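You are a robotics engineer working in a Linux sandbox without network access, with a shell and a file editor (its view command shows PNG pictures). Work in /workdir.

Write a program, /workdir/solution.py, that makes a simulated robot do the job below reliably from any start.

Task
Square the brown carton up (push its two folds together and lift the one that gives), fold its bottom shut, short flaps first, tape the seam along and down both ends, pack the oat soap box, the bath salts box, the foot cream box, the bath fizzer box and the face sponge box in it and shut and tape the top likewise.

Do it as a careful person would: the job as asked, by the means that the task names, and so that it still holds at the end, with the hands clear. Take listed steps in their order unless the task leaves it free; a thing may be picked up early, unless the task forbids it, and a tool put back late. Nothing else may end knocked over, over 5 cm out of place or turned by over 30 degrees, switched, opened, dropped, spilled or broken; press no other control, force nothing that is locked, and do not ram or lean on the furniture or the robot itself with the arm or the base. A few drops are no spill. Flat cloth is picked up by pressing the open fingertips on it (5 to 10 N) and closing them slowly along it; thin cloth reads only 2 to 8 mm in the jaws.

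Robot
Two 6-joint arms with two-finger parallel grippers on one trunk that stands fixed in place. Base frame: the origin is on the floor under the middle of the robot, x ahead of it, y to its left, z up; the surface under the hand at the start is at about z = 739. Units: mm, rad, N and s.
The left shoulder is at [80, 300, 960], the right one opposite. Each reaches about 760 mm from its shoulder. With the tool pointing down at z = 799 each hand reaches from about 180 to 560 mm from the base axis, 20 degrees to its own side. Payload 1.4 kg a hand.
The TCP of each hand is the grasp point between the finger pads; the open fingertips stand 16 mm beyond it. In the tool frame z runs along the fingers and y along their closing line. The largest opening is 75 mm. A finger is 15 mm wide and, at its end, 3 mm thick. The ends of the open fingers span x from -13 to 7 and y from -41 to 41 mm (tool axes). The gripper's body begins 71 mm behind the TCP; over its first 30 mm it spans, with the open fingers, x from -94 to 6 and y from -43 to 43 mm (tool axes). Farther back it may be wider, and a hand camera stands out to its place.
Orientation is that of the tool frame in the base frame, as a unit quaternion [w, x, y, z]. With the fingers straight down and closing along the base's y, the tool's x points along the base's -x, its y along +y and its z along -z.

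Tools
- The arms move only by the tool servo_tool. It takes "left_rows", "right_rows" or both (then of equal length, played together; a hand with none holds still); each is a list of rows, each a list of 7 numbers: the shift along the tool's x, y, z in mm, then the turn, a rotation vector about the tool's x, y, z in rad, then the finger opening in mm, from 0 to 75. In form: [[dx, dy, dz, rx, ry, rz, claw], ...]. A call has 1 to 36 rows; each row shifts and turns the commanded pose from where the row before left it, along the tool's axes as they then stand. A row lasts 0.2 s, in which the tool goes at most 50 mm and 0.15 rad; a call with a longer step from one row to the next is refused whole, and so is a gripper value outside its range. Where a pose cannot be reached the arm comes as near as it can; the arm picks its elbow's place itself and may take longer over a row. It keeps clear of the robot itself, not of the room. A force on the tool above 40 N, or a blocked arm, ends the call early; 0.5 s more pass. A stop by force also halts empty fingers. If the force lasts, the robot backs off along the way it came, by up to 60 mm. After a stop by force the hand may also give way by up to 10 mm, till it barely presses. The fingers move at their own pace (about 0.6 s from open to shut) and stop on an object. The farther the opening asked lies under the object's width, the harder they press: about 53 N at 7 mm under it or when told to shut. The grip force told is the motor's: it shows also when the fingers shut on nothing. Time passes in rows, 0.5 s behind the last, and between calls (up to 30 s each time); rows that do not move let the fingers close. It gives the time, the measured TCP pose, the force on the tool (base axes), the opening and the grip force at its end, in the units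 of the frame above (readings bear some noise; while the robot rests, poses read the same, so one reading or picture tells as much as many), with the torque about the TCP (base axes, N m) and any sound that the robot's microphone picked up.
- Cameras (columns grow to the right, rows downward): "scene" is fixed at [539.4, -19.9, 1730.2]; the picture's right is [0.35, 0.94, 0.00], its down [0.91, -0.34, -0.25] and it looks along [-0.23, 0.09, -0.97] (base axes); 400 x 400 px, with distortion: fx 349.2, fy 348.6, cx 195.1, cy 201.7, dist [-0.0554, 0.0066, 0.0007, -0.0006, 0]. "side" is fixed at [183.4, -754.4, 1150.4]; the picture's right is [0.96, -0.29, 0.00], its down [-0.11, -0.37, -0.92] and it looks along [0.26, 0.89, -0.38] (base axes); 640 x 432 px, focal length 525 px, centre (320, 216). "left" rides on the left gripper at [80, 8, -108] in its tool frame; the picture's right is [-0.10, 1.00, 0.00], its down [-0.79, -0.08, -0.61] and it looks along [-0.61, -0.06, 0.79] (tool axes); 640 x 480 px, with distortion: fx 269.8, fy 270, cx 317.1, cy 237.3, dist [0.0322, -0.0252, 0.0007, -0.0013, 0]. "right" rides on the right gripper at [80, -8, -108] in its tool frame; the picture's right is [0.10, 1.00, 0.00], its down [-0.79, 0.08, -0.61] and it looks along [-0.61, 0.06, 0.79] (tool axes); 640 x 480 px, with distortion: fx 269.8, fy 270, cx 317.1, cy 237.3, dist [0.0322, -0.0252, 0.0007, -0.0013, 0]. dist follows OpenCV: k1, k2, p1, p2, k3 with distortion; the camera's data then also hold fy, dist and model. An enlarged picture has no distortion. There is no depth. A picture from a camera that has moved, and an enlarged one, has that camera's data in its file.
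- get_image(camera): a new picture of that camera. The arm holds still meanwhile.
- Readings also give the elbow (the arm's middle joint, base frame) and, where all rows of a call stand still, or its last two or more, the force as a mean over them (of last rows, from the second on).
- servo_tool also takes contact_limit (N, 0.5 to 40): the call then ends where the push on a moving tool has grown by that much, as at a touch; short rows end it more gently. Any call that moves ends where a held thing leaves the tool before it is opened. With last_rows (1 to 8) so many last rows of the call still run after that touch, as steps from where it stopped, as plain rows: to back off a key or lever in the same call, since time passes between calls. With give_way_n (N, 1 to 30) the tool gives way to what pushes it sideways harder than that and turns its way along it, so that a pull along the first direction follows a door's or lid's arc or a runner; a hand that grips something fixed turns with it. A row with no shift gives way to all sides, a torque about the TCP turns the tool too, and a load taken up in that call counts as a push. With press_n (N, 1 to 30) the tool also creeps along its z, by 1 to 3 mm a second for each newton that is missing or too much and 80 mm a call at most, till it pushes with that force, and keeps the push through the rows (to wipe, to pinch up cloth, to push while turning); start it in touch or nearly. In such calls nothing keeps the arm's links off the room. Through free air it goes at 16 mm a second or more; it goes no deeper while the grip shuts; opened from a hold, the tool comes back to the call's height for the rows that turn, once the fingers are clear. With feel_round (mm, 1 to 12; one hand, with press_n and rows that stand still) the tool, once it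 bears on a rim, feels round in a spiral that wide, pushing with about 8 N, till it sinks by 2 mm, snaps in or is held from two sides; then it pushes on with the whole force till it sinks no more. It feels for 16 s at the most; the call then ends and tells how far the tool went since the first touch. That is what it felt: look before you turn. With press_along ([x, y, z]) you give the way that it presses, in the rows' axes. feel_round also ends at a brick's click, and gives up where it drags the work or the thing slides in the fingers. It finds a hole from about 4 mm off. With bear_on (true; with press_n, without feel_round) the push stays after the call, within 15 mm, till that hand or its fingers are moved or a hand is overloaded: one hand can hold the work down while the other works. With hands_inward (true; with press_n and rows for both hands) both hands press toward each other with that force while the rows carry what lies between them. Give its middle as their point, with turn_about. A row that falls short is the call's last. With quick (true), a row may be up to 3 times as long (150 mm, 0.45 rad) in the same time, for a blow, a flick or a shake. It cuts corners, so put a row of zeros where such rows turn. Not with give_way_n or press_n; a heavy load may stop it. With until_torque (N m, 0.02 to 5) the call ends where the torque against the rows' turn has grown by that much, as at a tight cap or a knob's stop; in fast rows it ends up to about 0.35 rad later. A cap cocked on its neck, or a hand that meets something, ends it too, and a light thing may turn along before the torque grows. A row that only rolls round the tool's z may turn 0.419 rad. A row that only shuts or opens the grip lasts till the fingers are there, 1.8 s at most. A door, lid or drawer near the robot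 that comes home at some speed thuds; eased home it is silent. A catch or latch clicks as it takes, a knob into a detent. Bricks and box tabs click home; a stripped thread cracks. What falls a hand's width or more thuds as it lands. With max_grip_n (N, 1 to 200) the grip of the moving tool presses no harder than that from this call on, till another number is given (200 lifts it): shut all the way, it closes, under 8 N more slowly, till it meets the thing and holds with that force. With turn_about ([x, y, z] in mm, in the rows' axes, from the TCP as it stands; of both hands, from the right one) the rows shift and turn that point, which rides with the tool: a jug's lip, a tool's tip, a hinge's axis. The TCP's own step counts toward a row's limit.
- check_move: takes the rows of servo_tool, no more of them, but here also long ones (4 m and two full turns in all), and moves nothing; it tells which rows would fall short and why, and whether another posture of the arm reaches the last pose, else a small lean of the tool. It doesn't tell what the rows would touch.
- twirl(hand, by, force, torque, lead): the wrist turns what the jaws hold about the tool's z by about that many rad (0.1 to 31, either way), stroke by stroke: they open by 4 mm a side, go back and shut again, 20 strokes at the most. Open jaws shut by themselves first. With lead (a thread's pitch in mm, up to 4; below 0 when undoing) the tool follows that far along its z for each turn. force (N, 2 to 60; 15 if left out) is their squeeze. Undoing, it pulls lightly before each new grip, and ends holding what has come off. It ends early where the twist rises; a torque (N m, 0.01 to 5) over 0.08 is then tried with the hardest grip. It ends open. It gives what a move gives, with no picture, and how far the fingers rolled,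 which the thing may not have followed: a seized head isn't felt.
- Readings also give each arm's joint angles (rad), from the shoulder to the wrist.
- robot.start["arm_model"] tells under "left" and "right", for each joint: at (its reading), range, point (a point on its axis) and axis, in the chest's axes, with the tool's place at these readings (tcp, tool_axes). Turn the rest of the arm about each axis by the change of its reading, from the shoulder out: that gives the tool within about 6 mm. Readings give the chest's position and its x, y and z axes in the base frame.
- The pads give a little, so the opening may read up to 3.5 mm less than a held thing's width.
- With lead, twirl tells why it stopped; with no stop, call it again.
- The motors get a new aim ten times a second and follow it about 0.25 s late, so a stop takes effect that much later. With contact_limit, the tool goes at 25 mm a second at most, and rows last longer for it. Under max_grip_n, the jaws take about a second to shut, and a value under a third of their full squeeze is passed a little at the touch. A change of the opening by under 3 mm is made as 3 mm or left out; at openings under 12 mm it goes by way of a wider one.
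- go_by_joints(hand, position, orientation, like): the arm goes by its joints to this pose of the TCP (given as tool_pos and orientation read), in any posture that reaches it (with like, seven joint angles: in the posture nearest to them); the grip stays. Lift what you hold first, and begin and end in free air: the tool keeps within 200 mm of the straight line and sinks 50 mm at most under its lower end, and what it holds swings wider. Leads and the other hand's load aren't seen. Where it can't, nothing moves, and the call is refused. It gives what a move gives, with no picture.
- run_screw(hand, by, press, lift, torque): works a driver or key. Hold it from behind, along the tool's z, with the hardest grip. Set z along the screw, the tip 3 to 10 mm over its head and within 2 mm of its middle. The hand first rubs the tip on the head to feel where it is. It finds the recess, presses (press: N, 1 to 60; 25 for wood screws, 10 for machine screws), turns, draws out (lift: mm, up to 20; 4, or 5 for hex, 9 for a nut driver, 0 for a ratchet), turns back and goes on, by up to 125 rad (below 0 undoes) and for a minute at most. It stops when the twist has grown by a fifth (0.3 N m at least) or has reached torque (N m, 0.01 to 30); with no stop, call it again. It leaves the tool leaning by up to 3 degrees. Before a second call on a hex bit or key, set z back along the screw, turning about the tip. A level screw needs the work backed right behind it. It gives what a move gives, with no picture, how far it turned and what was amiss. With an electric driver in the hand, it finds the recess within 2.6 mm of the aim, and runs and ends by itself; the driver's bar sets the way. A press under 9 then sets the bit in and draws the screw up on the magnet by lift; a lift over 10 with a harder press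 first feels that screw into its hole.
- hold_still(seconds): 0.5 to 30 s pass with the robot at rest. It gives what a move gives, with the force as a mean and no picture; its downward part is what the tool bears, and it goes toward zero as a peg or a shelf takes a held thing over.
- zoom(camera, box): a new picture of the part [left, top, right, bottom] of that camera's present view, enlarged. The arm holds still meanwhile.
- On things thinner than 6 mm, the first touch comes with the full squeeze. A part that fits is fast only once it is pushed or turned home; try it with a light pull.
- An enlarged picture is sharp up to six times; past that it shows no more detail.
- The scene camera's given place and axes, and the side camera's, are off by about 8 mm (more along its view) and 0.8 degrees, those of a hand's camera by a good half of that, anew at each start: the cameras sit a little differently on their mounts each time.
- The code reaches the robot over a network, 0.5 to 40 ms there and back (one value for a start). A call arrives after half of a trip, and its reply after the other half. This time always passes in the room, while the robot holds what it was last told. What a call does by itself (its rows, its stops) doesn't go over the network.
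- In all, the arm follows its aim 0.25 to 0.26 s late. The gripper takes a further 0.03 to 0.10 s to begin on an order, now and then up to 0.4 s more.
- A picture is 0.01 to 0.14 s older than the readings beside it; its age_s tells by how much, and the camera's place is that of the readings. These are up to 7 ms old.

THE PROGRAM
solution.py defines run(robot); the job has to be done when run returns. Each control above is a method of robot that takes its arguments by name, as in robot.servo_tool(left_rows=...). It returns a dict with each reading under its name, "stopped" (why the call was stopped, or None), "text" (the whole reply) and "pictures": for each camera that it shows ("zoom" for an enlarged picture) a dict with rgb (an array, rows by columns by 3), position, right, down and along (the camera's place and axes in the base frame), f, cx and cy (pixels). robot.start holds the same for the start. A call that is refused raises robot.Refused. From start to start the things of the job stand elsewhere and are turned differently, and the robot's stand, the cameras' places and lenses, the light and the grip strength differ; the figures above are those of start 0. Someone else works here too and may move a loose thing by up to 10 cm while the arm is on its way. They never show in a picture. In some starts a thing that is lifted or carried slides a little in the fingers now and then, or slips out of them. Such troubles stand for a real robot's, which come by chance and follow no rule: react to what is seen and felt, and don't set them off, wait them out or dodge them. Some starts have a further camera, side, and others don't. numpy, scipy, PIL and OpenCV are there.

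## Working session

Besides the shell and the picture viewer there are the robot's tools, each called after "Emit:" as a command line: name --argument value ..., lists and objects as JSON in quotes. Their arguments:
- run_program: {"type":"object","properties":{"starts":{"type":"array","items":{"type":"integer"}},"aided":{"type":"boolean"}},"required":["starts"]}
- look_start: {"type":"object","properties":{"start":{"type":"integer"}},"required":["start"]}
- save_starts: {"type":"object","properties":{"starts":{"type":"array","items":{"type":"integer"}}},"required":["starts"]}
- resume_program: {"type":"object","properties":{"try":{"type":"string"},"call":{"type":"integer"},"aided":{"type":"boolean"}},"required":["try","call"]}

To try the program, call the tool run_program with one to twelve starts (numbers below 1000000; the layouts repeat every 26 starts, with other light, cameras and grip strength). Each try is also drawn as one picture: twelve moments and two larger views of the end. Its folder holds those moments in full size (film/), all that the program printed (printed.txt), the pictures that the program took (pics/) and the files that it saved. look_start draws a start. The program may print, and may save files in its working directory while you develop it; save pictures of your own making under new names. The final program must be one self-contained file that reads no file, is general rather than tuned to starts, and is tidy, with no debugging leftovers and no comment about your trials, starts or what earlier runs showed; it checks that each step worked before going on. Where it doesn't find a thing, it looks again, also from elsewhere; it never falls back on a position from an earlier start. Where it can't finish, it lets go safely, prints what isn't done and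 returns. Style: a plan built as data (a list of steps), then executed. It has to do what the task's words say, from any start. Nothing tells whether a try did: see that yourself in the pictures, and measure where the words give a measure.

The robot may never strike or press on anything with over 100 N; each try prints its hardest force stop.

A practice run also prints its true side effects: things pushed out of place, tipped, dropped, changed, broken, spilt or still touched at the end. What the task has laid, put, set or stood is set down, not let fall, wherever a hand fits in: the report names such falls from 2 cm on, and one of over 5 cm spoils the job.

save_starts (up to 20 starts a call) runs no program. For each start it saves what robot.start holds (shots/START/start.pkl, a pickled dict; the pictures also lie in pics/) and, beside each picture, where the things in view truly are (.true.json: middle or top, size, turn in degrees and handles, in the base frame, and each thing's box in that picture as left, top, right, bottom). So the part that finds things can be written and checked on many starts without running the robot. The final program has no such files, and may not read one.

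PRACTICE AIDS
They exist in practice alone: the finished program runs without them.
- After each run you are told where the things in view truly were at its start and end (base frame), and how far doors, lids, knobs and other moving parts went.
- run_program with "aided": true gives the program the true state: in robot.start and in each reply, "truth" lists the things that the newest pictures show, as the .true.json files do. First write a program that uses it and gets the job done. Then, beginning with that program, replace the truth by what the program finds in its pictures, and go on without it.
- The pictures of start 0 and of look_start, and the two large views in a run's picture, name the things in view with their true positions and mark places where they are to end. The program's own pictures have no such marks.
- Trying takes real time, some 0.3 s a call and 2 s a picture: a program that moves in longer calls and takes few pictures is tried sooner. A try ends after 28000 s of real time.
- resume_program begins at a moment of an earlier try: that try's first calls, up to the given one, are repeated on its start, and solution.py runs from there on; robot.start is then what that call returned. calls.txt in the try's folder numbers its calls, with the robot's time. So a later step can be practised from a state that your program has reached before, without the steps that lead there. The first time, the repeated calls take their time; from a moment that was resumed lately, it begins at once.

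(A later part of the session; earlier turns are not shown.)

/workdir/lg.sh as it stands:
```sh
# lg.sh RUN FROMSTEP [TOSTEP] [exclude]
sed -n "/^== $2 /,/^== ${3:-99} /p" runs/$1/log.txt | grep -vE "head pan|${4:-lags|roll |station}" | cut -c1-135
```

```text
truly, parts that move: brown carton left bottom flap turns from 90 (shut) to 0 (open) degrees: 0 at the start, 0 to 143.3 on the way, 89.7 at the end; brown carton front bottom flap turns from 90 (shut) to 0 (open) degrees: 0 at the start, -1.2 to 90.3 on the way, 90 at the end; brown carton back bottom flap turns from 90 (shut) to 0 (open) degrees: 0 at the start, -2 to 90.3 on the way, 90 at the end; brown carton left wall turns from 90 (shut) to 0 (open) degrees: 2 at the start, 2 to 135 on the way, 88.6 at the end; brown carton right bottom flap turns from 90 (shut) to 0 (open) degrees: -0 at the start, -0 to 146.1 on the way, 89.7 at the end; brown carton back wall turns from 90 (shut) to 0 (open) degrees: 178 at the start, 45 to 178 on the way, 91.4 at the end; brown carton right wall turns from 90 (shut) to 0 (open) degrees: 2 at the start, 2 to 135 on the way, 88.6 at the end; brown carton left top flap turns from 90 (shut) to 0 (open) degrees: 0 at the start, 0 to 1 on the way, 0.9 at the end
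[6] the tape does not stick
[6] the tape does not stick
[6] the tape does not stick
[12] the gap between the boxes is too narrow
[13] the foot cream box does not go in
[13] the foot cream box does not go in
[13] the foot cream box does not go in
[13] the foot cream box does not go in
[13] the foot cream box does not go in
[13] the foot cream box does not go in
[13] STOPPED
last step 13

start 107: the program ran to its end; ended at 1360 s after 612 calls; force stops 0; side effects: none; picture: runs/116_start107/film.png
truly, at the start (base frame, mm): brown carton middle [570.0, -120.0, 751.0], turned -79.0 degrees; oat soap box middle [534.0, 258.0, 773.0], turned -94.0 degrees; brown carton inside top [526.0, -128.0, 828.0], turned -79.0 degrees; bath salts box middle [624.0, 254.0, 776.0], turned -89.0 degrees; foot cream box middle [576.0, 158.0, 773.0], turned -180.0 degrees; bath fizzer box middle [528.0, 80.0, 777.0], turned 174.0 degrees; face sponge box middle [618.0, 79.0, 772.0], turned -177.0 degrees; brown carton left bottom flap middle [480.0, -101.0, 758.0], turned to 0.0 degrees (shut 90.0, open 0.0); brown carton front bottom flap middle [483.0, -136.0, 751.0], turned to 0.0 degrees (shut 90.0, open 0.0); gift tray middle [577.0, 172.0, 756.0], turned 178.0 degrees; brown carton left wall middle [564.0, -85.0, 758.0], turned to 2.0 degrees (shut 90.0, open 0.0); brown carton back bottom flap middle [511.0, -284.0, 760.0], turned to 0.0 degrees (shut 90.0, open 0.0); brown carton right bottom flap middle [521.0, -318.0, 754.0], turned to -0.0 degrees (shut 90.0, open 0.0); brown carton back wall middle [598.0, -267.0, 760.0], turned to 178.0 degrees (shut 90.0, open 0.0); brown carton left top flap middle [647.0, -70.0, 758.0], turned to 0.0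 degrees (shut 90.0, open 0.0); brown carton front top flap middle [657.0, -103.0, 751.0], turned to 0.0 degrees (shut 90.0, open 0.0)
truly, at the end (base frame, mm): brown carton middle [526.0, -94.0, 802.0], turned -107.0 degrees; oat soap box middle [539.0, 278.0, 773.0], turned -92.0 degrees; brown carton inside top [452.0, -72.0, 757.0], turned -107.0 degrees; bath salts box middle [629.0, 275.0, 776.0], turned -87.0 degrees; foot cream box middle [583.0, 179.0, 773.0], turned -178.0 degrees; bath fizzer box middle [543.0, 120.0, 777.0], turned 165.0 degrees; face sponge box middle [627.0, 102.0, 772.0], turned -176.0 degrees; brown carton right top flap middle [420.0, -180.0, 887.0], turned to 0.0 degrees (shut 90.0, open 0.0); brown carton left top flap middle [484.0, 35.0, 887.0], turned to 0.1 degrees (shut 90.0, open 0.0); brown carton back top flap middle [379.0, -51.0, 891.0], turned to 0.6 degrees (shut 90.0, open 0.0); brown carton right wall middle [420.0, -180.0, 802.0], turned to 89.9 degrees (shut 90.0, open 0.0); brown carton left wall middle [484.0, 35.0, 802.0], turned to 89.9 degrees (shut 90.0, open 0.0); gift tray middle [583.0, 193.0, 756.0], turned 180.0 degrees; brown carton back wall middle [378.0, -51.0, 802.0], turned to 90.1 degrees (shut 90.0, open 0.0); brown carton left bottom flap middle [473.0, -2.0, 755.0], turned to 89.9 degrees (shut 90.0, open 0.0); brown carton right bottom flap middle [431.0, -143.0, 755.0], turned to 89.9 degrees (shut 90.0, open 0.0)
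truly, parts that move: brown carton left bottom flap turns from 90 (shut) to 0 (open) degrees: 0 at the start, 0 to 143 on the way, 89.9 at the end; brown carton front bottom flap turns from 90 (shut) to 0 (open) degrees: 0 at the start, -0.1 to 90.3 on the way, 90.2 at the end; brown carton left wall turns from 90 (shut) to 0 (open) degrees: 2 at the start, 2 to 135 on the way, 89.9 at the end; brown carton back bottom flap turns from 90 (shut) to 0 (open) degrees: 0 at the start, -2 to 90.3 on the way, 90.2 at the end; brown carton right bottom flap turns from 90 (shut) to 0 (open) degrees: -0 at the start, -0 to 143.8 on the way, 89.9 at the end; brown carton back wall turns from 90 (shut) to 0 (open) degrees: 178 at the start, 45 to 178 on the way, 90.1 at the end; brown carton left top flap turns from 90 (shut) to 0 (open) degrees: 0 at the start, 0 to 0.1 on the way, 0.1 at the end; brown carton front top flap turns from 90 (shut) to 0 (open) degrees: 0 at the start, -1.7 to 1.4 on the way, 0.4 at the end
[9] the arm has no room for moving the bath salts box
[9] the arm has no room for moving the bath salts box
[9] the arm has no room for moving the bath salts box
[9] the arm has no room for moving the bath salts box
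[9] the arm has no room for moving the bath salts box
[9] the arm has no room for moving the bath salts box
[9] STOPPED
last step 9

start 108: the program ran to its end; ended at 1765 s after 958 calls; force stops 0; side effects: none; picture: runs/116_start108/film.png
truly, at the start (base frame, mm): brown carton middle [420.0, -104.0, 740.0], turned -93.0 degrees; oat soap box middle [530.0, 124.0, 762.0], turned 3.0 degrees; brown carton inside top [375.0, -101.0, 817.0], turned -93.0 degrees; bath salts box middle [524.0, 213.0, 765.0], turned 8.0 degrees; foot cream box middle [625.0, 177.0, 762.0], turned -83.0 degrees; bath fizzer box middle [709.0, 139.0, 766.0], turned -89.0 degrees; face sponge box middle [699.0, 228.0, 761.0], turned -80.0 degrees; brown carton left bottom flap middle [337.0, -64.0, 747.0], turned to 0.0 degrees (shut 90.0, open 0.0); brown carton front bottom flap middle [331.0, -99.0, 740.0], turned to 0.0 degrees (shut 90.0, open 0.0); brown carton left wall middle [422.0, -69.0, 747.0], turned to 2.0 degrees (shut 90.0, open 0.0); brown carton back bottom flap middle [322.0, -248.0, 749.0], turned to 0.0 degrees (shut 90.0, open 0.0); brown carton right bottom flap middle [324.0, -283.0, 743.0], turned to -0.0 degrees (shut 90.0, open 0.0); brown carton back wall middle [411.0, -254.0, 749.0], turned to 178.0 degrees (shut 90.0, open 0.0); brown carton left top flap middle [507.0, -74.0, 747.0], turned to 0.0 degrees (shut 90.0, open 0.0); brown carton front top flap middle [508.0, -109.0, 740.0], turned to 0.0 degrees (shut 90.0, open 0.0); brown carton right wall middle [409.0, -289.0, 743.0], turned to 2.0 degrees (shut 90.0, open 0.0)
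truly, at the end (base frame, mm): brown carton middle [430.0, -130.0, 791.0], turned 134.0 degrees; oat soap box middle [447.0, -108.0, 760.0], turned -46.0 degrees; brown carton inside top [485.0, -77.0, 746.0], turned 134.0 degrees; bath salts box middle [519.0, -40.0, 765.0], turned 134.0 degrees; foot cream box middle [483.0, -77.0, 762.0], turned -47.0 degrees; bath fizzer box middle [459.0, -102.0, 797.0], turned 132.0 degrees; face sponge box middle [515.0, -50.0, 799.0], turned -48.0 degrees; brown carton front top flap middle [457.0, -104.0, 841.0], turned to 90.3 degrees (shut 90.0, open 0.0); brown carton right top flap middle [434.0, -24.0, 838.0], turned to 90.0 degrees (shut 90.0, open 0.0); brown carton left top flap middle [536.0, -130.0, 838.0], turned to 90.0 degrees (shut 90.0, open 0.0); red tape gun middle [351.0, -538.0, 775.0], turned -17.0 degrees; brown carton right wall middle [408.0, 4.0, 791.0], turned to 89.9 degrees (shut 90.0, open 0.0); tape tray middle [360.0, -544.0, 745.0], turned -110.0 degrees; brown carton back top flap middle [513.0, -50.0, 841.0], turned to 90.3 degrees (shut 90.0, open 0.0); brown carton front bottom flap middle [457.0, -104.0, 740.0], turned to 90.0 degrees (shut 90.0, open 0.0); brown carton left wall middle [562.0, -158.0, 791.0], turned to 89.9 degrees (shut 90.0, open 0.0)
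truly, parts that move: brown carton left bottom flap turns from 90 (shut) to 0 (open) degrees: 0 at the start, 0 to 143.3 on the way, 89.7 at the end; brown carton front bottom flap turns from 90 (shut) to 0 (open) degrees: 0 at the start, 0 to 90.3 on the way, 90 at the end; brown carton left wall turns from 90 (shut) to 0 (open) degrees: 2 at the start, 2 to 135 on the way, 89.9 at the end; brown carton back bottom flap turns from 90 (shut) to 0 (open) degrees: 0 at the start, -2.2 to 90.4 on the way, 90 at the end; brown carton right bottom flap turns from 90 (shut) to 0 (open) degrees: -0 at the start, -0.3 to 145.3 on the way, 89.7 at the end; brown carton back wall turns from 90 (shut) to 0 (open) degrees: 178 at the start, 45 to 178 on the way, 90.1 at the end; brown carton left top flap turns from 90 (shut) to 0 (open) degrees: 0 at the start, 0 to 146 on the way, 90 at the end; brown carton front top flap turns from 90 (shut) to 0 (open) degrees: 0 at the start, -2.8 to 90.3 on the way, 90.3 at the end
[12] the gap between the boxes is too narrow
last step 19

start 109: the program ran to its end; ended at 2407 s after 1427 calls; force stops 0; side effects: none; picture: runs/116_start109/film.png
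truly, at the start (base frame, mm): oat soap box middle [619.0, 340.0, 754.0], turned 129.0 degrees; brown carton inside top [428.0, 60.0, 810.0], turned -86.0 degrees; bath salts box middle [550.0, 282.0, 757.0], turned 134.0 degrees; foot cream box middle [520.0, 385.0, 754.0], turned 43.0 degrees; bath fizzer box middle [502.0, 476.0, 758.0], turned 37.0 degrees; face sponge box middle [436.0, 415.0, 753.0], turned 46.0 degrees; brown carton front bottom flap middle [383.0, 56.0, 733.0], turned to 0.0 degrees (shut 90.0, open 0.0); brown carton left bottom flap middle [385.0, 92.0, 739.0], turned to 0.0 degrees (shut 90.0, open 0.0); brown carton back bottom flap middle [394.0, -93.0, 742.0], turned to 0.0 degrees (shut 90.0, open 0.0); brown carton right bottom flap middle [401.0, -128.0, 735.0], turned to -0.0 degrees (shut 90.0, open 0.0); brown carton left wall middle [469.0, 98.0, 739.0], turned to 2.0 degrees (shut 90.0, open 0.0); brown carton back wall middle [483.0, -87.0, 742.0], turned to 178.0 degrees (shut 90.0, open 0.0); brown carton right wall middle [486.0, -122.0, 735.0], turned to 2.0 degrees (shut 90.0, open 0.0); gift tray middle [529.0, 374.0, 738.0], turned 41.0 degrees; brown carton left top flap middle [554.0, 104.0, 739.0], turned to 0.0 degrees (shut 90.0, open 0.0); brown carton front top flap middle [561.0, 69.0, 733.0], turned to 0.0 degrees (shut 90.0, open 0.0)
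truly, at the end (base frame, mm): brown carton middle [599.0, 28.0, 783.0], turned -45.0 degrees; oat soap box middle [507.0, -58.0, 753.0], turned -45.0 degrees; brown carton inside top [545.0, -27.0, 739.0], turned -45.0 degrees; bath salts box middle [578.0, 10.0, 757.0], turned 135.0 degrees; foot cream box middle [542.0, -25.0, 754.0], turned 135.0 degrees; bath fizzer box middle [518.0, -55.0, 790.0], turned -136.0 degrees; face sponge box middle [571.0, 0.0, 791.0], turned -44.0 degrees; brown carton left wall middle [466.0, 52.0, 783.0], turned to 89.9 degrees (shut 90.0, open 0.0); brown carton back wall middle [491.0, -81.0, 783.0], turned to 90.1 degrees (shut 90.0, open 0.0); brown carton left top flap middle [493.0, 25.0, 830.0], turned to 90.0 degrees (shut 90.0, open 0.0); brown carton back top flap middle [518.0, -54.0, 834.0], turned to 90.2 degrees (shut 90.0, open 0.0); gift tray middle [529.0, 375.0, 738.0], turned 41.0 degrees
truly, parts that move: brown carton front bottom flap turns from 90 (shut) to 0 (open) degrees: 0 at the start, -0.1 to 90.3 on the way, 90 at the end; brown carton left bottom flap turns from 90 (shut) to 0 (open) degrees: 0 at the start, 0 to 143.2 on the way, 89.7 at the end; brown carton back bottom flap turns from 90 (shut) to 0 (open) degrees: 0 at the start, -2.6 to 90.3 on the way, 90 at the end; brown carton right bottom flap turns from 90 (shut) to 0 (open) degrees: -0 at the start, -0.5 to 145.8 on the way, 89.7 at the end; brown carton left wall turns from 90 (shut) to 0 (open) degrees: 2 at the start, 2 to 135 on the way, 89.9 at the end; brown carton back wall turns from 90 (shut) to 0 (open) degrees: 178 at the start, 45 to 178 on the way, 90.1 at the end; brown carton right wall turns from 90 (shut) to 0 (open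) degrees: 2 at the start, 2 to 135 on the way, 89.9 at the end; brown carton left top flap turns from 90 (shut) to 0 (open) degrees: 0 at the start, -0.7 to 145.6 on the way, 90 at the end
[18] the tape does not stick
[18] the tape does not stick
[18] the tape does not stick
[18] the tape does not stick
last step 19

start 110: the program ran to its end; ended at 2056 s after 1144 calls; force stops 0; side effects: none; picture: runs/116_start110/film.png
truly, at the start (base frame, mm): oat soap box middle [443.0, 56.0, 770.0], turned -26.0 degrees; brown carton inside top [324.0, -132.0, 826.0], turned -129.0 degrees; bath salts box middle [481.0, 138.0, 773.0], turned -21.0 degrees; foot cream box middle [552.0, 58.0, 770.0], turned -112.0 degrees; bath fizzer box middle [607.0, -17.0, 774.0], turned -118.0 degrees; face sponge box middle [641.0, 67.0, 769.0], turned -109.0 degrees; brown carton left bottom flap middle [315.0, -80.0, 755.0], turned to 0.0 degrees (shut 90.0, open 0.0); brown carton front bottom flap middle [290.0, -104.0, 749.0], turned to 0.0 degrees (shut 90.0, open 0.0); brown carton left wall middle [381.0, -133.0, 755.0], turned to 2.0 degrees (shut 90.0, open 0.0); brown carton back bottom flap middle [195.0, -220.0, 758.0], turned to 0.0 degrees (shut 90.0, open 0.0); brown carton back wall middle [264.0, -277.0, 758.0], turned to 178.0 degrees (shut 90.0, open 0.0); brown carton left top flap middle [447.0, -187.0, 755.0], turned to 0.0 degrees (shut 90.0, open 0.0); brown carton front top flap middle [427.0, -217.0, 749.0], turned to 0.0 degrees (shut 90.0, open 0.0); brown carton right wall middle [241.0, -304.0, 752.0], turned to 2.0 degrees (shut 90.0, open 0.0); brown carton back top flap middle [332.0, -333.0, 758.0], turned to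 0.0 degrees (shut 90.0, open 0.0); brown carton right top flap middle [307.0, -358.0, 752.0], turned to -0.0 degrees (shut 90.0, open 0.0)
truly, at the end (base frame, mm): brown carton middle [509.0, -115.0, 800.0], turned -57.0 degrees; oat soap box middle [404.0, -183.0, 770.0], turned 123.0 degrees; brown carton inside top [445.0, -157.0, 755.0], turned -57.0 degrees; bath salts box middle [486.0, -129.0, 773.0], turned -57.0 degrees; foot cream box middle [441.0, -160.0, 770.0], turned 123.0 degrees; bath fizzer box middle [430.0, -170.0, 806.0], turned -148.0 degrees; face sponge box middle [480.0, -139.0, 807.0], turned 121.0 degrees; brown carton back top flap middle [413.0, -178.0, 850.0], turned to 90.3 degrees (shut 90.0, open 0.0); brown carton back wall middle [381.0, -199.0, 800.0], turned to 90.4 degrees (shut 90.0, open 0.0); brown carton left top flap middle [405.0, -95.0, 846.0], turned to 90.0 degrees (shut 90.0, open 0.0); brown carton right top flap middle [485.0, -219.0, 846.0], turned to 90.0 degrees (shut 90.0, open 0.0); brown carton front top flap middle [477.0, -136.0, 850.0], turned to 90.3 degrees (shut 90.0, open 0.0); brown carton back bottom flap middle [413.0, -178.0, 749.0], turned to 90.0 degrees (shut 90.0, open 0.0); brown carton left wall middle [384.0, -63.0, 800.0], turned to 89.6 degrees (shut 90.0, open 0.0); brown carton right wall middle [506.0, -251.0, 800.0], turned to 89.6 degrees (shut 90.0, open 0.0); red tape gun middle [230.0, -536.0, 783.0], turned -37.0 degrees
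truly, parts that move: brown carton left bottom flap turns from 90 (shut) to 0 (open) degrees: 0 at the start, 0 to 144.6 on the way, 89.7 at the end; brown carton front bottom flap turns from 90 (shut) to 0 (open) degrees: 0 at the start, -0.1 to 90.3 on the way, 90 at the end; brown carton left wall turns from 90 (shut) to 0 (open) degrees: 2 at the start, 2 to 135 on the way, 89.6 at the end; brown carton back bottom flap turns from 90 (shut) to 0 (open) degrees: 0 at the start, -1.9 to 90.3 on the way, 90 at the end; brown carton back wall turns from 90 (shut) to 0 (open) degrees: 178 at the start, 45 to 178 on the way, 90.4 at the end; brown carton left top flap turns from 90 (shut) to 0 (open) degrees: 0 at the start, 0 to 143.5 on the way, 90 at the end; brown carton front top flap turns from 90 (shut) to 0 (open) degrees: 0 at the start, -1.6 to 90.3 on the way, 90.3 at the end; brown carton right wall turns from 90 (shut) to 0 (open) degrees: 2 at the start, 2 to 135 on the way, 89.6 at the end
[12] the gap between the boxes is too narrow
[18] the tape does not stick
last step 19

start 111: the program ran to its end; ended at 1692 s after 922 calls; force stops 0; side effects: none; picture: runs/116_start111/film.png
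truly, at the start (base frame, mm): brown carton middle [414.0, 0.0, 741.0], turned -120.0 degrees; oat soap box middle [435.0, 366.0, 763.0], turned -66.0 degrees; brown carton inside top [376.0, 22.0, 818.0], turned -120.0 degrees; bath salts box middle [517.0, 404.0, 766.0], turned -61.0 degrees; foot cream box middle [520.0, 297.0, 763.0], turned -152.0 degrees; bath fizzer box middle [514.0, 205.0, 767.0], turned -158.0 degrees; face sponge box middle [594.0, 247.0, 762.0], turned -149.0 degrees; brown carton back bottom flap middle [263.0, -87.0, 750.0], turned to 0.0 degrees (shut 90.0, open 0.0); brown carton front bottom flap middle [337.0, 44.0, 741.0], turned to 0.0 degrees (shut 90.0, open 0.0); brown carton left bottom flap middle [358.0, 72.0, 748.0], turned to 0.0 degrees (shut 90.0, open 0.0); brown carton right bottom flap middle [249.0, -119.0, 744.0], turned to -0.0 degrees (shut 90.0, open 0.0); gift tray middle [513.0, 310.0, 746.0], turned -154.0 degrees; brown carton back wall middle [340.0, -130.0, 750.0], turned to 178.0 degrees (shut 90.0, open 0.0); brown carton left wall middle [432.0, 30.0, 748.0], turned to 2.0 degrees (shut 90.0, open 0.0); brown carton right wall middle [323.0, -161.0, 744.0], turned to 2.0 degrees (shut 90.0, open 0.0); brown carton back top flap middle [418.0, -174.0, 750.0], turned to 0.0 degrees (shut 90.0, open 0.0)
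truly, at the end (base frame, mm): brown carton middle [435.0, -147.0, 792.0], turned 135.0 degrees; oat soap box middle [455.0, -127.0, 763.0], turned -45.0 degrees; brown carton inside top [490.0, -93.0, 747.0], turned 135.0 degrees; bath salts box middle [526.0, -58.0, 766.0], turned -45.0 degrees; foot cream box middle [491.0, -93.0, 763.0], turned -45.0 degrees; bath fizzer box middle [464.0, -122.0, 799.0], turned -135.0 degrees; face sponge box middle [518.0, -69.0, 800.0], turned 135.0 degrees; brown carton front top flap middle [463.0, -120.0, 842.0], turned to 90.3 degrees (shut 90.0, open 0.0); red tape gun middle [425.0, -444.0, 776.0], turned 0.0 degrees; brown carton right top flap middle [438.0, -40.0, 839.0], turned to 90.0 degrees (shut 90.0, open 0.0); tape tray middle [434.0, -446.0, 746.0], turned -93.0 degrees; brown carton left top flap middle [541.0, -145.0, 839.0], turned to 90.0 degrees (shut 90.0, open 0.0); gift tray middle [513.0, 310.0, 746.0], turned -154.0 degrees; brown carton back top flap middle [517.0, -65.0, 842.0], turned to 90.3 degrees (shut 90.0, open 0.0); brown carton right wall middle [411.0, -13.0, 792.0], turned to 89.4 degrees (shut 90.0, open 0.0); brown carton left wall middle [568.0, -172.0, 792.0], turned to 89.4 degrees (shut 90.0, open 0.0)
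truly, parts that move: brown carton back bottom flap turns from 90 (shut) to 0 (open) degrees: 0 at the start, -2.2 to 90.3 on the way, 90 at the end; brown carton front bottom flap turns from 90 (shut) to 0 (open) degrees: 0 at the start, -0.4 to 90.3 on the way, 90 at the end; brown carton left bottom flap turns from 90 (shut) to 0 (open) degrees: 0 at the start, 0 to 143.3 on the way, 89.7 at the end; brown carton right bottom flap turns from 90 (shut) to 0 (open) degrees: -0 at the start, -0.8 to 146 on the way, 89.7 at the end; brown carton back wall turns from 90 (shut) to 0 (open) degrees: 178 at the start, 45 to 178 on the way, 90.6 at the end; brown carton left wall turns from 90 (shut) to 0 (open) degrees: 2 at the start, 2 to 135 on the way, 89.4 at the end; brown carton right wall turns from 90 (shut) to 0 (open) degrees: 2 at the start, 2 to 135 on the way, 89.4 at the end; brown carton back top flap turns from 90 (shut) to 0 (open) degrees: 0 at the start, -1.8 to 90.4 on the way, 90.3 at the end
[13] the foot cream box does not show in the carton
last step 19

start 112: the program ran to its end; ended at 1570 s after 882 calls; force stops 1, the hardest at 40 N; side effects: none; picture: runs/116_start112/film.png
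truly, at the start (base frame, mm): brown carton middle [470.0, 48.0, 741.0], turned -81.0 degrees; oat soap box middle [322.0, 308.0, 763.0], turned -14.0 degrees; brown carton inside top [426.0, 41.0, 818.0], turned -81.0 degrees; bath salts box middle [343.0, 395.0, 766.0], turned -9.0 degrees; foot cream box middle [428.0, 331.0, 763.0], turned -100.0 degrees; bath fizzer box middle [496.0, 269.0, 767.0], turned -106.0 degrees; face sponge box middle [513.0, 357.0, 762.0], turned -97.0 degrees; brown carton front bottom flap middle [382.0, 34.0, 741.0], turned to 0.0 degrees (shut 90.0, open 0.0); brown carton left bottom flap middle [381.0, 70.0, 748.0], turned to 0.0 degrees (shut 90.0, open 0.0); gift tray middle [414.0, 334.0, 746.0], turned -102.0 degrees; brown carton back bottom flap middle [405.0, -114.0, 750.0], turned to 0.0 degrees (shut 90.0, open 0.0); brown carton right bottom flap middle [414.0, -148.0, 744.0], turned to -0.0 degrees (shut 90.0, open 0.0); brown carton left wall middle [465.0, 82.0, 748.0], turned to 2.0 degrees (shut 90.0, open 0.0); brown carton back wall middle [493.0, -101.0, 750.0], turned to 178.0 degrees (shut 90.0, open 0.0); brown carton right wall middle [498.0, -135.0, 744.0], turned to 2.0 degrees (shut 90.0, open 0.0); brown carton left top flap middle [549.0, 95.0, 748.0], turned to 0.0 degrees (shut 90.0, open 0.0)
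truly, at the end (base frame, mm): brown carton middle [563.0, 37.0, 792.0], turned -35.0 degrees; oat soap box middle [492.0, -66.0, 763.0], turned -35.0 degrees; brown carton inside top [519.0, -26.0, 747.0], turned -35.0 degrees; bath salts box middle [547.0, 16.0, 766.0], turned -35.0 degrees; foot cream box middle [518.0, -28.0, 763.0], turned -35.0 degrees; bath fizzer box middle [503.0, -50.0, 799.0], turned -127.0 degrees; face sponge box middle [540.0, 4.0, 800.0], turned -34.0 degrees; gift tray middle [414.0, 334.0, 746.0], turned -102.0 degrees; brown carton left wall middle [428.0, 38.0, 792.0], turned to 89.3 degrees (shut 90.0, open 0.0); brown carton left top flap middle [460.0, 16.0, 839.0], turned to 90.0 degrees (shut 90.0, open 0.0); brown carton back wall middle [477.0, -90.0, 792.0], turned to 90.7 degrees (shut 90.0, open 0.0); brown carton back top flap middle [499.0, -58.0, 842.0], turned to 90.3 degrees (shut 90.0, open 0.0); red tape gun middle [529.0, -331.0, 776.0], turned 11.0 degrees; tape tray middle [538.0, -331.0, 746.0], turned -81.0 degrees; brown carton left bottom flap middle [460.0, 16.0, 745.0], turned to 89.7 degrees (shut 90.0, open 0.0)
truly, parts that move: brown carton front bottom flap turns from 90 (shut) to 0 (open) degrees: 0 at the start, -0.3 to 90.3 on the way, 90 at the end; brown carton left bottom flap turns from 90 (shut) to 0 (open) degrees: 0 at the start, -1.6 to 143.2 on the way, 89.7 at the end; brown carton back bottom flap turns from 90 (shut) to 0 (open) degrees: 0 at the start, -2.3 to 90.3 on the way, 90 at the end; brown carton right bottom flap turns from 90 (shut) to 0 (open) degrees: -0 at the start, -0 to 145.9 on the way, 89.7 at the end; brown carton left wall turns from 90 (shut) to 0 (open) degrees: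 2 at the start, 2 to 135 on the way, 89.3 at the end; brown carton back wall turns from 90 (shut) to 0 (open) degrees: 178 at the start, 45 to 178 on the way, 90.7 at the end; brown carton right wall turns from 90 (shut) to 0 (open) degrees: 2 at the start, 2 to 135 on the way, 89.3 at the end; brown carton left top flap turns from 90 (shut) to 0 (open) degrees: 0 at the start, -0.3 to 146 on the way, 90 at the end
[1] stopped in row 5 (left hand): the force on the tool passed its limit a
last step 19

start 113: the program ran to its end; ended at 2048 s after 1060 calls; force stops 0; side effects: none; picture: runs/116_start113/film.png
truly, at the start (base frame, mm): oat soap box middle [556.0, 3.0, 760.0], turned 43.0 degrees; brown carton inside top [468.0, -195.0, 815.0], turned -116.0 degrees; bath salts box middle [493.0, 68.0, 763.0], turned 48.0 degrees; foot cream box middle [593.0, 105.0, 760.0], turned -43.0 degrees; bath fizzer box middle [682.0, 129.0, 764.0], turned -49.0 degrees; face sponge box middle [617.0, 191.0, 759.0], turned -40.0 degrees; brown carton front bottom flap middle [428.0, -176.0, 738.0], turned to 0.0 degrees (shut 90.0, open 0.0); brown carton back bottom flap middle [363.0, -311.0, 747.0], turned to 0.0 degrees (shut 90.0, open 0.0); brown carton left bottom flap middle [447.0, -146.0, 745.0], turned to 0.0 degrees (shut 90.0, open 0.0); brown carton right bottom flap middle [351.0, -344.0, 741.0], turned to -0.0 degrees (shut 90.0, open 0.0); brown carton back wall middle [443.0, -349.0, 747.0], turned to 178.0 degrees (shut 90.0, open 0.0); brown carton left wall middle [524.0, -183.0, 745.0], turned to 2.0 degrees (shut 90.0, open 0.0); brown carton right wall middle [428.0, -381.0, 741.0], turned to 2.0 degrees (shut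 90.0, open 0.0); brown carton front top flap middle [588.0, -253.0, 738.0], turned to 0.0 degrees (shut 90.0, open 0.0); brown carton left top flap middle [600.0, -220.0, 745.0], turned to 0.0 degrees (shut 90.0, open 0.0); brown carton back top flap middle [523.0, -388.0, 747.0], turned to 0.0 degrees (shut 90.0, open 0.0)
truly, at the end (base frame, mm): brown carton middle [550.0, -136.0, 789.0], turned -55.0 degrees; oat soap box middle [447.0, -209.0, 760.0], turned -55.0 degrees; brown carton inside top [486.0, -180.0, 744.0], turned -55.0 degrees; bath salts box middle [528.0, -152.0, 763.0], turned 125.0 degrees; foot cream box middle [485.0, -180.0, 760.0], turned 124.0 degrees; bath fizzer box middle [462.0, -197.0, 796.0], turned 123.0 degrees; face sponge box middle [517.0, -161.0, 797.0], turned 124.0 degrees; brown carton back top flap middle [456.0, -204.0, 839.0], turned to 90.3 degrees (shut 90.0, open 0.0); brown carton back wall middle [424.0, -225.0, 789.0], turned to 90.9 degrees (shut 90.0, open 0.0); brown carton left top flap middle [445.0, -120.0, 836.0], turned to 90.0 degrees (shut 90.0, open 0.0); brown carton right top flap middle [528.0, -242.0, 836.0], turned to 90.0 degrees (shut 90.0, open 0.0); brown carton front top flap middle [518.0, -158.0, 839.0], turned to 90.3 degrees (shut 90.0, open 0.0); brown carton left wall middle [423.0, -89.0, 789.0], turned to 89.1 degrees (shut 90.0, open 0.0); brown carton back bottom flap middle [456.0, -204.0, 738.0], turned to 90.0 degrees (shut 90.0, open 0.0); brown carton left bottom flap middle [445.0, -120.0, 742.0], turned to 89.7 degrees (shut 90.0, open 0.0); brown carton right wall middle [551.0, -273.0, 789.0], turned to 89.1 degrees (shut 90.0, open 0.0)
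truly, parts that move: brown carton front bottom flap turns from 90 (shut) to 0 (open) degrees: 0 at the start, 0 to 90.3 on the way, 90 at the end; brown carton back bottom flap turns from 90 (shut) to 0 (open) degrees: 0 at the start, -2.7 to 90.3 on the way, 90 at the end; brown carton left bottom flap turns from 90 (shut) to 0 (open) degrees: 0 at the start, 0 to 142.7 on the way, 89.7 at the end; brown carton right bottom flap turns from 90 (shut) to 0 (open) degrees: -0 at the start, -0 to 143.7 on the way, 89.7 at the end; brown carton back wall turns from 90 (shut) to 0 (open) degrees: 178 at the start, 45 to 178 on the way, 90.9 at the end; brown carton left wall turns from 90 (shut) to 0 (open) degrees: 2 at the start, 2 to 135 on the way, 89.1 at the end; brown carton right wall turns from 90 (shut) to 0 (open) degrees: 2 at the start, 2 to 135 on the way, 89.1 at the end; brown carton front top flap turns from 90 (shut) to 0 (open) degrees: 0 at the start, -1.7 to 90.3 on the way, 90.3 at the end
[12] the gap between the boxes is too narrow
last step 19

start 121: the program ran to its end; ended at 2774 s after 1483 calls; force stops 0; side effects: parcel gun on the floor; picture: runs/116_start121/film.png
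truly, at the start (base frame, mm): brown carton middle [542.0, 200.0, 751.0], turned -56.0 degrees; oat soap box middle [462.0, 483.0, 772.0], turned -150.0 degrees; brown carton inside top [506.0, 175.0, 828.0], turned -56.0 degrees; bath salts box middle [507.0, 405.0, 775.0], turned -145.0 degrees; foot cream box middle [401.0, 393.0, 772.0], turned 124.0 degrees; bath fizzer box middle [309.0, 390.0, 776.0], turned 118.0 degrees; face sponge box middle [358.0, 314.0, 771.0], turned 127.0 degrees; gift tray middle [413.0, 400.0, 756.0], turned 122.0 degrees; brown carton front bottom flap middle [469.0, 150.0, 751.0], turned to 0.0 degrees (shut 90.0, open 0.0); brown carton left bottom flap middle [453.0, 181.0, 758.0], turned to 0.0 degrees (shut 90.0, open 0.0); brown carton left wall middle [523.0, 229.0, 758.0], turned to 2.0 degrees (shut 90.0, open 0.0); brown carton back bottom flap middle [554.0, 26.0, 760.0], turned to 0.0 degrees (shut 90.0, open 0.0); brown carton left top flap middle [593.0, 277.0, 758.0], turned to 0.0 degrees (shut 90.0, open 0.0); brown carton right bottom flap middle [577.0, 0.0, 754.0], turned to -0.0 degrees (shut 90.0, open 0.0); brown carton front top flap middle [616.0, 251.0, 751.0], turned to 0.0 degrees (shut 90.0, open 0.0); brown carton back wall middle [627.0, 77.0, 760.0], turned to 178.0 degrees (shut 90.0, open 0.0)
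truly, at the end (base frame, mm): brown carton middle [558.0, 115.0, 802.0], turned -25.0 degrees; oat soap box middle [502.0, 2.0, 772.0], turned 155.0 degrees; brown carton inside top [525.0, 46.0, 757.0], turned -25.0 degrees; bath salts box middle [545.0, 91.0, 775.0], turned 155.0 degrees; foot cream box middle [524.0, 46.0, 772.0], turned -26.0 degrees; bath fizzer box middle [514.0, 19.0, 808.0], turned 65.0 degrees; face sponge box middle [541.0, 79.0, 809.0], turned 64.0 degrees; brown carton back top flap middle [509.0, 10.0, 852.0], turned to 90.3 degrees (shut 90.0, open 0.0); brown carton right top flap middle [592.0, 14.0, 848.0], turned to 90.5 degrees (shut 90.0, open 0.0); brown carton back wall middle [493.0, -24.0, 802.0], turned to 90.2 degrees (shut 90.0, open 0.0); brown carton front top flap middle [542.0, 81.0, 852.0], turned to 90.3 degrees (shut 90.0, open 0.0); brown carton right wall middle [627.0, -2.0, 802.0], turned to 89.8 degrees (shut 90.0, open 0.0); brown carton left top flap middle [459.0, 77.0, 848.0], turned to 90.6 degrees (shut 90.0, open 0.0); brown carton back bottom flap middle [509.0, 10.0, 751.0], turned to 90.0 degrees (shut 90.0, open 0.0); brown carton right bottom flap middle [592.0, 14.0, 755.0], turned to 89.7 degrees (shut 90.0, open 0.0); brown carton left wall middle [424.0, 93.0, 802.0], turned to 89.8 degrees (shut 90.0, open 0.0)
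truly, parts that move: brown carton front bottom flap turns from 90 (shut) to 0 (open) degrees: 0 at the start, -1.4 to 90.3 on the way, 90 at the end; brown carton left bottom flap turns from 90 (shut) to 0 (open) degrees: 0 at the start, 0 to 143.4 on the way, 89.7 at the end; brown carton left wall turns from 90 (shut) to 0 (open) degrees: 2 at the start, 2 to 135 on the way, 89.8 at the end; brown carton back bottom flap turns from 90 (shut) to 0 (open) degrees: 0 at the start, -1.8 to 90.3 on the way, 90 at the end; brown carton left top flap turns from 90 (shut) to 0 (open) degrees: 0 at the start, 0 to 145.8 on the way, 90.6 at the end; brown carton right bottom flap turns from 90 (shut) to 0 (open) degrees: -0 at the start, -0.1 to 142.9 on the way, 89.7 at the end; brown carton front top flap turns from 90 (shut) to 0 (open) degrees: 0 at the start, -1.6 to 90.4 on the way, 90.3 at the end; brown carton back wall turns from 90 (shut) to 0 (open) degrees: 178 at the start, 45 to 178 on the way, 90.2 at the end
[9] the bath salts box has slipped from the fingers
[10] the gap between the boxes is too narrow
[12] the gap between the boxes is too narrow
[13] the foot cream box has slipped from the fingers
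[18] the tape gun is not to be seen
[18] the tape gun is not to be seen
[18] the tape gun is not to be seen
[18] the tape gun is not to be seen
[18] the tape gun is not to be seen
[18] the tape gun is not to be seen
[18] STOPPED
last step 18

start 127: the program ran to its end; ended at 1879 s after 1010 calls; force stops 0; side effects: none; picture: runs/116_start127/film.png
truly, at the start (base frame, mm): brown carton middle [461.0, 232.0, 740.0], turned -47.0 degrees; oat soap box middle [254.0, 366.0, 761.0], turned 23.0 degrees; brown carton inside top [429.0, 202.0, 817.0], turned -47.0 degrees; bath salts box middle [217.0, 448.0, 764.0], turned 28.0 degrees; foot cream box middle [324.0, 449.0, 761.0], turned -63.0 degrees; bath fizzer box middle [416.0, 441.0, 765.0], turned -69.0 degrees; face sponge box middle [376.0, 522.0, 760.0], turned -60.0 degrees; brown carton left bottom flap middle [375.0, 200.0, 747.0], turned to 0.0 degrees (shut 90.0, open 0.0); gift tray middle [311.0, 443.0, 745.0], turned -65.0 degrees; brown carton left wall middle [437.0, 258.0, 747.0], turned to 2.0 degrees (shut 90.0, open 0.0); brown carton front bottom flap middle [397.0, 172.0, 740.0], turned to 0.0 degrees (shut 90.0, open 0.0); brown carton back bottom flap middle [499.0, 62.0, 749.0], turned to 0.0 degrees (shut 90.0, open 0.0); brown carton left top flap middle [499.0, 316.0, 747.0], turned to 0.0 degrees (shut 90.0, open 0.0); brown carton right bottom flap middle [526.0, 40.0, 743.0], turned to -0.0 degrees (shut 90.0, open 0.0); brown carton front top flap middle [526.0, 293.0, 740.0], turned to 0.0 degrees (shut 90.0, open 0.0); brown carton back wall middle [564.0, 123.0, 749.0], turned to 178.0 degrees (shut 90.0, open 0.0)
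truly, at the end (base frame, mm): brown carton middle [555.0, 128.0, 791.0], turned -23.0 degrees; oat soap box middle [503.0, 14.0, 761.0], turned -23.0 degrees; brown carton inside top [525.0, 58.0, 746.0], turned -23.0 degrees; bath salts box middle [540.0, 105.0, 764.0], turned -23.0 degrees; foot cream box middle [521.0, 55.0, 762.0], turned -23.0 degrees; bath fizzer box middle [510.0, 21.0, 797.0], turned -113.0 degrees; face sponge box middle [538.0, 93.0, 798.0], turned -23.0 degrees; gift tray middle [311.0, 443.0, 745.0], turned -65.0 degrees; brown carton left top flap middle [458.0, 87.0, 838.0], turned to 90.0 degrees (shut 90.0, open 0.0); brown carton left wall middle [422.0, 101.0, 791.0], turned to 89.2 degrees (shut 90.0, open 0.0); brown carton front top flap middle [540.0, 93.0, 842.0], turned to 89.9 degrees (shut 90.0, open 0.0); brown carton left bottom flap middle [458.0, 87.0, 744.0], turned to 89.7 degrees (shut 90.0, open 0.0); brown carton back top flap middle [511.0, 21.0, 841.0], turned to 90.3 degrees (shut 90.0, open 0.0); brown carton back wall middle [496.0, -14.0, 791.0], turned to 90.8 degrees (shut 90.0, open 0.0)
truly, parts that move: brown carton left bottom flap turns from 90 (shut) to 0 (open) degrees: 0 at the start, 0 to 144 on the way, 89.7 at the end; brown carton left wall turns from 90 (shut) to 0 (open) degrees: 2 at the start, 2 to 98 on the way, 89.2 at the end; brown carton front bottom flap turns from 90 (shut) to 0 (open) degrees: 0 at the start, 0 to 90.3 on the way, 90 at the end; brown carton back bottom flap turns from 90 (shut) to 0 (open) degrees: 0 at the start, -2.3 to 90.3 on the way, 90 at the end; brown carton left top flap turns from 90 (shut) to 0 (open) degrees: 0 at the start, -1.3 to 146 on the way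, 90 at the end; brown carton right bottom flap turns from 90 (shut) to 0 (open) degrees: -0 at the start, -0.1 to 144.9 on the way, 89.7 at the end; brown carton front top flap turns from 90 (shut) to 0 (open) degrees: 0 at the start, -1.7 to 90.3 on the way, 89.9 at the end; brown carton back wall turns from 90 (shut) to 0 (open) degrees: 178 at the start, 45 to 178 on the way, 90.8 at the end
last step 19
```

```bash
cd /workdir; sh lg.sh 116_start106 9 14 | head -60; grep -h "syncs\|refused" runs/116_*/log.txt | cut -c1-200
```

```text
== 9 pack the bath salts (1536 s, #798)
  packing the bath salts box 0.17 (12 0 0 180 20) 
   saw bath salts box 507,307 az96 | err 2,1,1 a0.1
   saw bath salts box 507,307 az95 | err 2,1,1 a-0.0
  grip  ([-0. -0. -1.] 49 27.1) 
  load  (-1.1 -0.2 0.4 0.1) 
  load  (0.3 0.5 1.4 2.2) 
  low  [-0.  1. -1.] 
  bath salts box  0.756 
   saw bath salts box 444,-96 az60 | err 2,-2,2 a0.1
   in: salts [ -2 -36 -26] 0
== 10 slide it to the (1575 s, #826)
  the gap in the carton 0.17 (0 180 20) 
  low  [-0. -0. -1.] 
  bath salts box  0.753 
   saw bath salts box 451,-99 az59 | err 4,-2,2 a-0.3
  spread  (-22.2 22) 
   in: salts [ -2 -39 -26] 0
== 11 pack the oat soap (1589 s, #836)
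  packing the oat soap box 0.16 (0 0 0 180 20) 
   saw oat soap box 416,304 az90 | err 1,0,1 a-0.2
   saw oat soap box 416,304 az90 | err 1,0,1 a-0.5
  grip  ([-1. -0. -1.] 50.4 21) 
  load  (-1.8 -0.3 0.9 -0) 
  load  (1.4 -0.1 1.1 1.2) 
  low  [-2.  1. -6.] 
  oat soap box  0.7 
   saw oat soap box 393,-62 az61 | err 3,-2,2 a0.9
   in: soap [  1  19 -29] 0 salts [ -1 -41 -26] 0
== 12 slide it to the (1630 s, #863)
  the gap in the carton 0.10 (0 180 20) 
  low  [ -0.   2. -13.] 
  bath salts box  0.733 
   saw bath salts box 441,-93 az60 | err 0,-2,2 a-0.5
  oat soap box  0.715 
   saw oat soap box 392,-64 az61 | err 1,-3,2 a0.5
  spread  (-11.6 -4.78) 
   in: soap [  1  17 -29] 0 salts [ -2 -41 -26] 0
slide it to the other wall: the gap between the boxes is too narrow
  tips [ -2.3 -26.7  99.1] [-261.5   42.8  186.3] [668, 646]
#872 L e[-2  0 -3] F[ 2 -3  1] w20 R e[-2 -1  0] F[-1  0  1] w74 c[406 -70 791] az61 w90 th88.6 kb90 fb90 kt-1
   saw carton 406,-72 az61 sk-1.8 f-1,-1,1,3 q58 | err 0,-2,2 a0.4 sk-1.4 f1,-1,0,0
  the gap in the carton 0.06 (0 180 20) 
  low  [-0.  2. -7.] 
  bath salts box  0.703 
   saw bath salts box 455,-99 az61 | err 3,-2,2 a0.4
  oat soap box  0.602 
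   saw oat soap box 348,-40 az61 | err -45,22,2 a0.1
  spread  (-31.5 39.6) 
   in: soap [  1  19 -29] 0 salts [ -1 -50 -26] 0
== 13 pack the foot cream (1673 s, #895)
  packing the foot cream box 0.16 (12 0 180 180 20) 
   saw foot cream box 466,208 az5 | err 1,1,1 a0.1
   saw foot cream box 467,209 az5 | err 2,2,1 a0.4
  grip  ([-1.  0. -1.] 35.1 12.3) 
  load  (-0.4 0.5 -0.1 0.4) 
  load  (0.4 0.4 1.3 3.7) 
  low  [ -1.   2. -19.] 
  low  [ -1.   3. -19.] 
  low  [ -1.   3. -19.] 
  syncs 8 r*10>3 l*69>7 r*17>2
  syncs 8 r*8>2
  syncs 4 r*6>1
  syncs 4
  syncs 4 r*7>2
  syncs 4 r*8>1
  syncs 6 r*8>1
  syncs 5 l10>2
  syncs 7 r*18>4
```

```bash
cd /workdir && for n in 104 105 108 109 110 111 112 113 121 127; do echo "-- $n: $(sh lg.sh 116_start$n 9 13 | grep -E "packing the|gap in the|low|spread|in:" | sed 's/packing the//; s/the gap in the carton/|G/; s/ box//; s/  */ /g; s/\[ /[/g; s/ -2[0-9]\] -\?[0-9]*/]/g' | tr -d '\n' | cut -c1-640)"; done
```

```text
-- 104:  bath salts 0.16 (12 0 0 0 20)  low [-0. 0. -2.]  in: salts [-1 -37] |G 0.18 (0 180 20)  low [0. -0. -1.]  spread (-25 22)  in: salts [0 -40] oat soap 0.16 (5 0 180 180 20)  low [-0. 2. -5.]  in: soap [-1 26] salts [-1 -41] |G 0.13 (0 180 20)  low [-2. 1. -13.]  spread (-21.1 -3.67)  in: soap [-2 28] salts [-1 -41] |G 0.06 (0 180 20)  low [0. 1. -2.]  spread (-27.6 19.2)  in: soap [-3 49] salts [-1 -50]
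-- 105:  bath salts 0.30 (12 0 0 0 20)  low [0. -0. -1.]  in: salts [-4 36] |G 0.24 (0 0 20)  low [0. 1. -0.]  spread (-22 22)  in: salts [-3 40] oat soap 0.18 (5 0 0 0 20)  low [0. -0. -3.]  in: soap [-4 -27] salts [-3 41] |G 0.16 (0 0 20)  low [0. 0. -3.]  spread (-27.1 19.1)  in: soap [-4 -49] salts [-6 50]
-- 108:  bath salts 0.34 (12 0 0 0 20)  low [-1. -1. -1.]  in: salts [-1 36] |G 0.26 (0 0 20)  low [-0. 1. 1.]  spread (-24.7 22)  in: salts [-2 39] oat soap 0.17 (5 0 0 0 20)  low [-1. -1. -0.]  in: soap [-2 -28] salts [-2 40] |G 0.24 (0 0 20)  low [-1. 2. -13.]  spread (-17.7 -2.24)  in: soap [-2 -28] salts [-1 39] |G 0.06 (0 0 20)  low [0. 1. -0.]  spread (-28.4 19.1)  in: soap [-4 -49] salts [-3 50]
-- 109:  bath salts 0.32 (12 0 180 0 20)  low [-1. 1. -1.]  in: salts [-1 -36] |G 0.27 (0 0 20)  low [-1. 1. -1.]  spread (-20 22)  in: salts [-1 -38] oat soap 0.18 (5 0 180 0 20)  low [0. -0. -0.]  in: soap [2 26] salts [-1 -40] |G 0.24 (0 0 20)  low [1. 0. 0.]  spread (-26.4 19.5)  in: soap [3 49] salts [0 -50]
-- 110:  bath salts 0.10 (12 -8 0 180 20)  low [-1. -0. -1.]  in: salts [1 -35] |G 0.05 (0 180 20)  low [-1. 1. -1.]  spread (-22.1 22)  in: salts [0 -42] oat soap 0.08 (0 -8 0 180 20)  low [-0. 0. -5.]  in: soap [-2 20 -30] 0 salts [0 -43] |G -0.01 (0 180 20)  low [0. 2. -14.]  spread (-22.3 -4.55)  in: soap [-1 19 -30] 0 salts [0 -49] |G -0.05 (0 180 20)  low [-0. 2. -1.]  spread (-29.8 17.5)  in: soap [-1 49 -30] 0 salts [0 -50]
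-- 111:  bath salts 0.15 (12 0 0 0 20)  low [-1. 1. -2.]  in: salts [2 36] |G 0.24 (0 0 20)  low [-0. 1. -1.]  spread (-21.2 22)  in: salts [2 41] oat soap 0.20 (5 0 0 0 20)  low [-0. -0. -1.]  in: soap [1 -27] salts [2 41] |G 0.24 (0 0 20)  low [1. 1. -1.]  spread (-26.1 20.2)  in: soap [1 -49] salts [0 51]
-- 112:  bath salts 0.35 (12 0 0 0 20)  low [-0. 1. -1.]  in: salts [0 -37] |G 0.31 (0 0 20)  low [-2. 0. -1.]  spread (-24.3 22)  in: salts [1 -42] oat soap 0.24 (5 0 0 0 20)  low [-2. 2. -4.]  in: soap [1 26] salts [0 -43] |G 0.18 (0 0 20)  low [-1. 2. -3.]  spread (-29.3 17.2)  in: soap [0 49] salts [2 -50]
-- 113:  bath salts 0.10 (12 -8 0 180 20)  low [1. -0. -2.]  in: salts [0 -36] |G 0.08 (0 180 20)  low [1. -0. -1.]  spread (-24.2 22)  in: salts [0 -42] oat soap 0.09 (0 -8 0 180 20)  low [-1. 1. -7.]  in: soap [-2 19] salts [0 -43] |G -0.00 (0 180 20)  low [-0. 1. -13.]  spread (-15.1 -4.97)  in: soap [-2 19] salts [0 -42] |G 0.02 (0 180 20)  low [-1. 1. 1.]  spread (-29.4 18.8)  in: soap [-1 49] salts [0 -51]
-- 121:  bath salts 0.25 (12 0 180 0 20)  bath salts 0.27 (5 0 180 0 20)  low [-2. 2. -1.]  in: salts [0 -27] |G 0.27 (0 0 20)  low [2. 1. -1.]  spread (-17.6 22)  in: salts [0 -31] |G 0.06 (0 0 20)  low [-0. -0. -1.]  spread (-22.1 22)  in: salts [0 -37] oat soap 0.11 (5 0 180 0 20)  low [-1. 1. -5.]  in: soap [1 24 -30] 0 salts [0 -39] |G 0.17 (0 0 20)  low [-1. 1. -13.]  spread (-14.4 -2.15)  in: soap [1 25 -30] 0 salts [0 -39] |G 0.06 (0 0 20)  low [-1. 1. -3.]  spread (-28.4 18.5)  in: soap [3 49 -30] 0 salts [1 -49]
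-- 127:  bath salts 0.36 (12 0 180 0 20)  low [-1. -0. -1.]  in: salts [3 -37] |G 0.35 (0 0 20)  low [-0. 0. -1.]  spread (-23.6 22)  in: salts [4 -42] oat soap 0.16 (5 0 0 0 20)  low [-1. 1. -3.]  in: soap [5 25] salts [4 -44] |G 0.20 (0 0 20)  low [-1. 0. -3.]  spread (-29.6 16.9)  in: soap [5 49] salts [5 -50]
```

```bash
cd /workdir && grep -n "def hand_balls" -A22 src/a_geometry.py; grep -n "GIFTS = " -A4 src/*.py; grep -n "def locate" -A32 src/d_find.py
```

```text
186:def hand_balls(hand, grip):
187-    """Balls (x, y, z, radius) that fill the gripper, from its tips on, and its camera."""
188-    finger = [(0, 14, 2), (0, 6, 3), (-3, -4, 4), (-2, -15, 5), (-14, -15, 5), (-2, -30, 7),
189-              (-18, -30, 7), (-30, -32, 6), (-3, -46, 9), (-25, -46, 9), (-48, -48, 8),
190-              (-5, -62, 11), (-30, -62, 11), (-55, -62, 10), (-80, -63, 9)]
191-    balls = [(x, s * (grip / 2 + r), z, r) for x, z, r in finger for s in (-1, 1)]
192-    balls += [(-44, 0, z, 31) for z in (-100, -125, -150, -175)] + [(-85, 0, -105, 14)]
193-    balls += [(x, y, -84, 14) for x in (-82, -57, -32, -6) for y in (-30, 0, 30)]
194-    balls += [(x, SIDE[hand] * x / 10, 0.12 * x - 122, 7) for x in (0, 15, 30, 45, 60)]
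195-    return np.array(balls + [(86, 8 * SIDE[hand], -116, 16)], float)
196-
197-
198-def arm_balls(hand, q, carried):
199-    """Balls of the whole arm at joint angles (n, 6), with those that the tool carries."""
200-    p, R, (shoulder, elbow, pitch, wrist, over, out) = forward(hand, q)
201-    links = [(shoulder + (elbow - shoulder) * t, 40) for t in np.linspace(0.3, 1, 5)]
202-    links += [(elbow + (pitch - elbow) * t + 55 * (1 - t) * over, 36) for t in np.linspace(0, 1, 8)]
203-    links += [(wrist + 45 * out, 30), (wrist + 68 * out, 31),
204-              (pitch + (wrist - pitch) / 3 + 25 * out, 28)]
205-    centres = np.concatenate([p[:, None] + carried[:, :3] @ np.swapaxes(R, 1, 2),
206-                              np.stack([c for c, _ in links], 1)], 1)
207-    radii = np.concatenate([carried[:, 3], [r for _, r in links]])
208-    return np.dstack([centres, np.broadcast_to(radii, centres.shape[:2])])
src/d_find.py:5:GIFTS = {"oat soap box": vec(82, 52, 32), "bath salts box": vec(90, 50, 38), "foot cream box": vec(115, 36, 32),
src/d_find.py-6-         "bath fizzer box": vec(50, 50, 40), "face sponge box": vec(55, 45, 30)}
src/d_find.py-7-NEAR, FAR = 48, 160
src/d_find.py-8-FLUTE = 7.63
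src/d_find.py-9-HUB, HEEL, HANDLE = vec(-105, 60, 26), vec(-148, 45, 0), vec(-230, 33, 0)
184:    def locate(self, shape, guess, reach, yaws, step=6):
185-        """The level pose near a guess that fits shape(pose) best, and its support."""
186-        found = []
187-        for rough in self.search(shape, guess, reach, yaws, step):
188-            def placed(x):
189-                return Pose(rough.p + (x[0], x[1], 0), turn(UP, x[2]) @ rough.R)
190-            found.append(placed(self.refine(lambda x: shape(placed(x)), (8, 8, 6))))
191-        best = max(found, key=lambda pose: self.support(shape(pose)).sum())
192-        return best, self.support(shape(best)).mean()
193-
194-
195-def solid(size):
196-    return lambda pose: [Block(pose, vec(*size) / 2)]
197-
198-
199-def ring(pose, radius):
200-    return [Block(pose @ level(0, 0, 0, a) @ Pose(radius * EX), radius / 7 * EY) for a in range(0, 360, 18)]
201-
202-
203-def gun_shape(gun):
204-    """The red parts of the tape gun: its handle and the rim of its hub."""
205-    return [Block(gun @ Pose(HANDLE), vec(62, 9.7, 14.5))] + ring(gun @ Pose(HUB), 34.5)
206-
207-
208-def fit_reel(view, gun, spread):
209-    """The numbers with which the dark ring round the hub of gun(numbers) fits a close view."""
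210-    x, radius = np.zeros(len(spread)), 36.7
211-    spokes = np.arange(25, 49, 0.1)[:, None, None] * [turn(UP, a) @ EX for a in range(0, 360, 3)]
212-
213-    def face(x):
214-        return gun(x) @ Pose(HUB - 1.2 * UP)
215-
216-    for _ in range(2 if (face(x).inverse() @ view.pose.p)[2] > 40 else 0):
```

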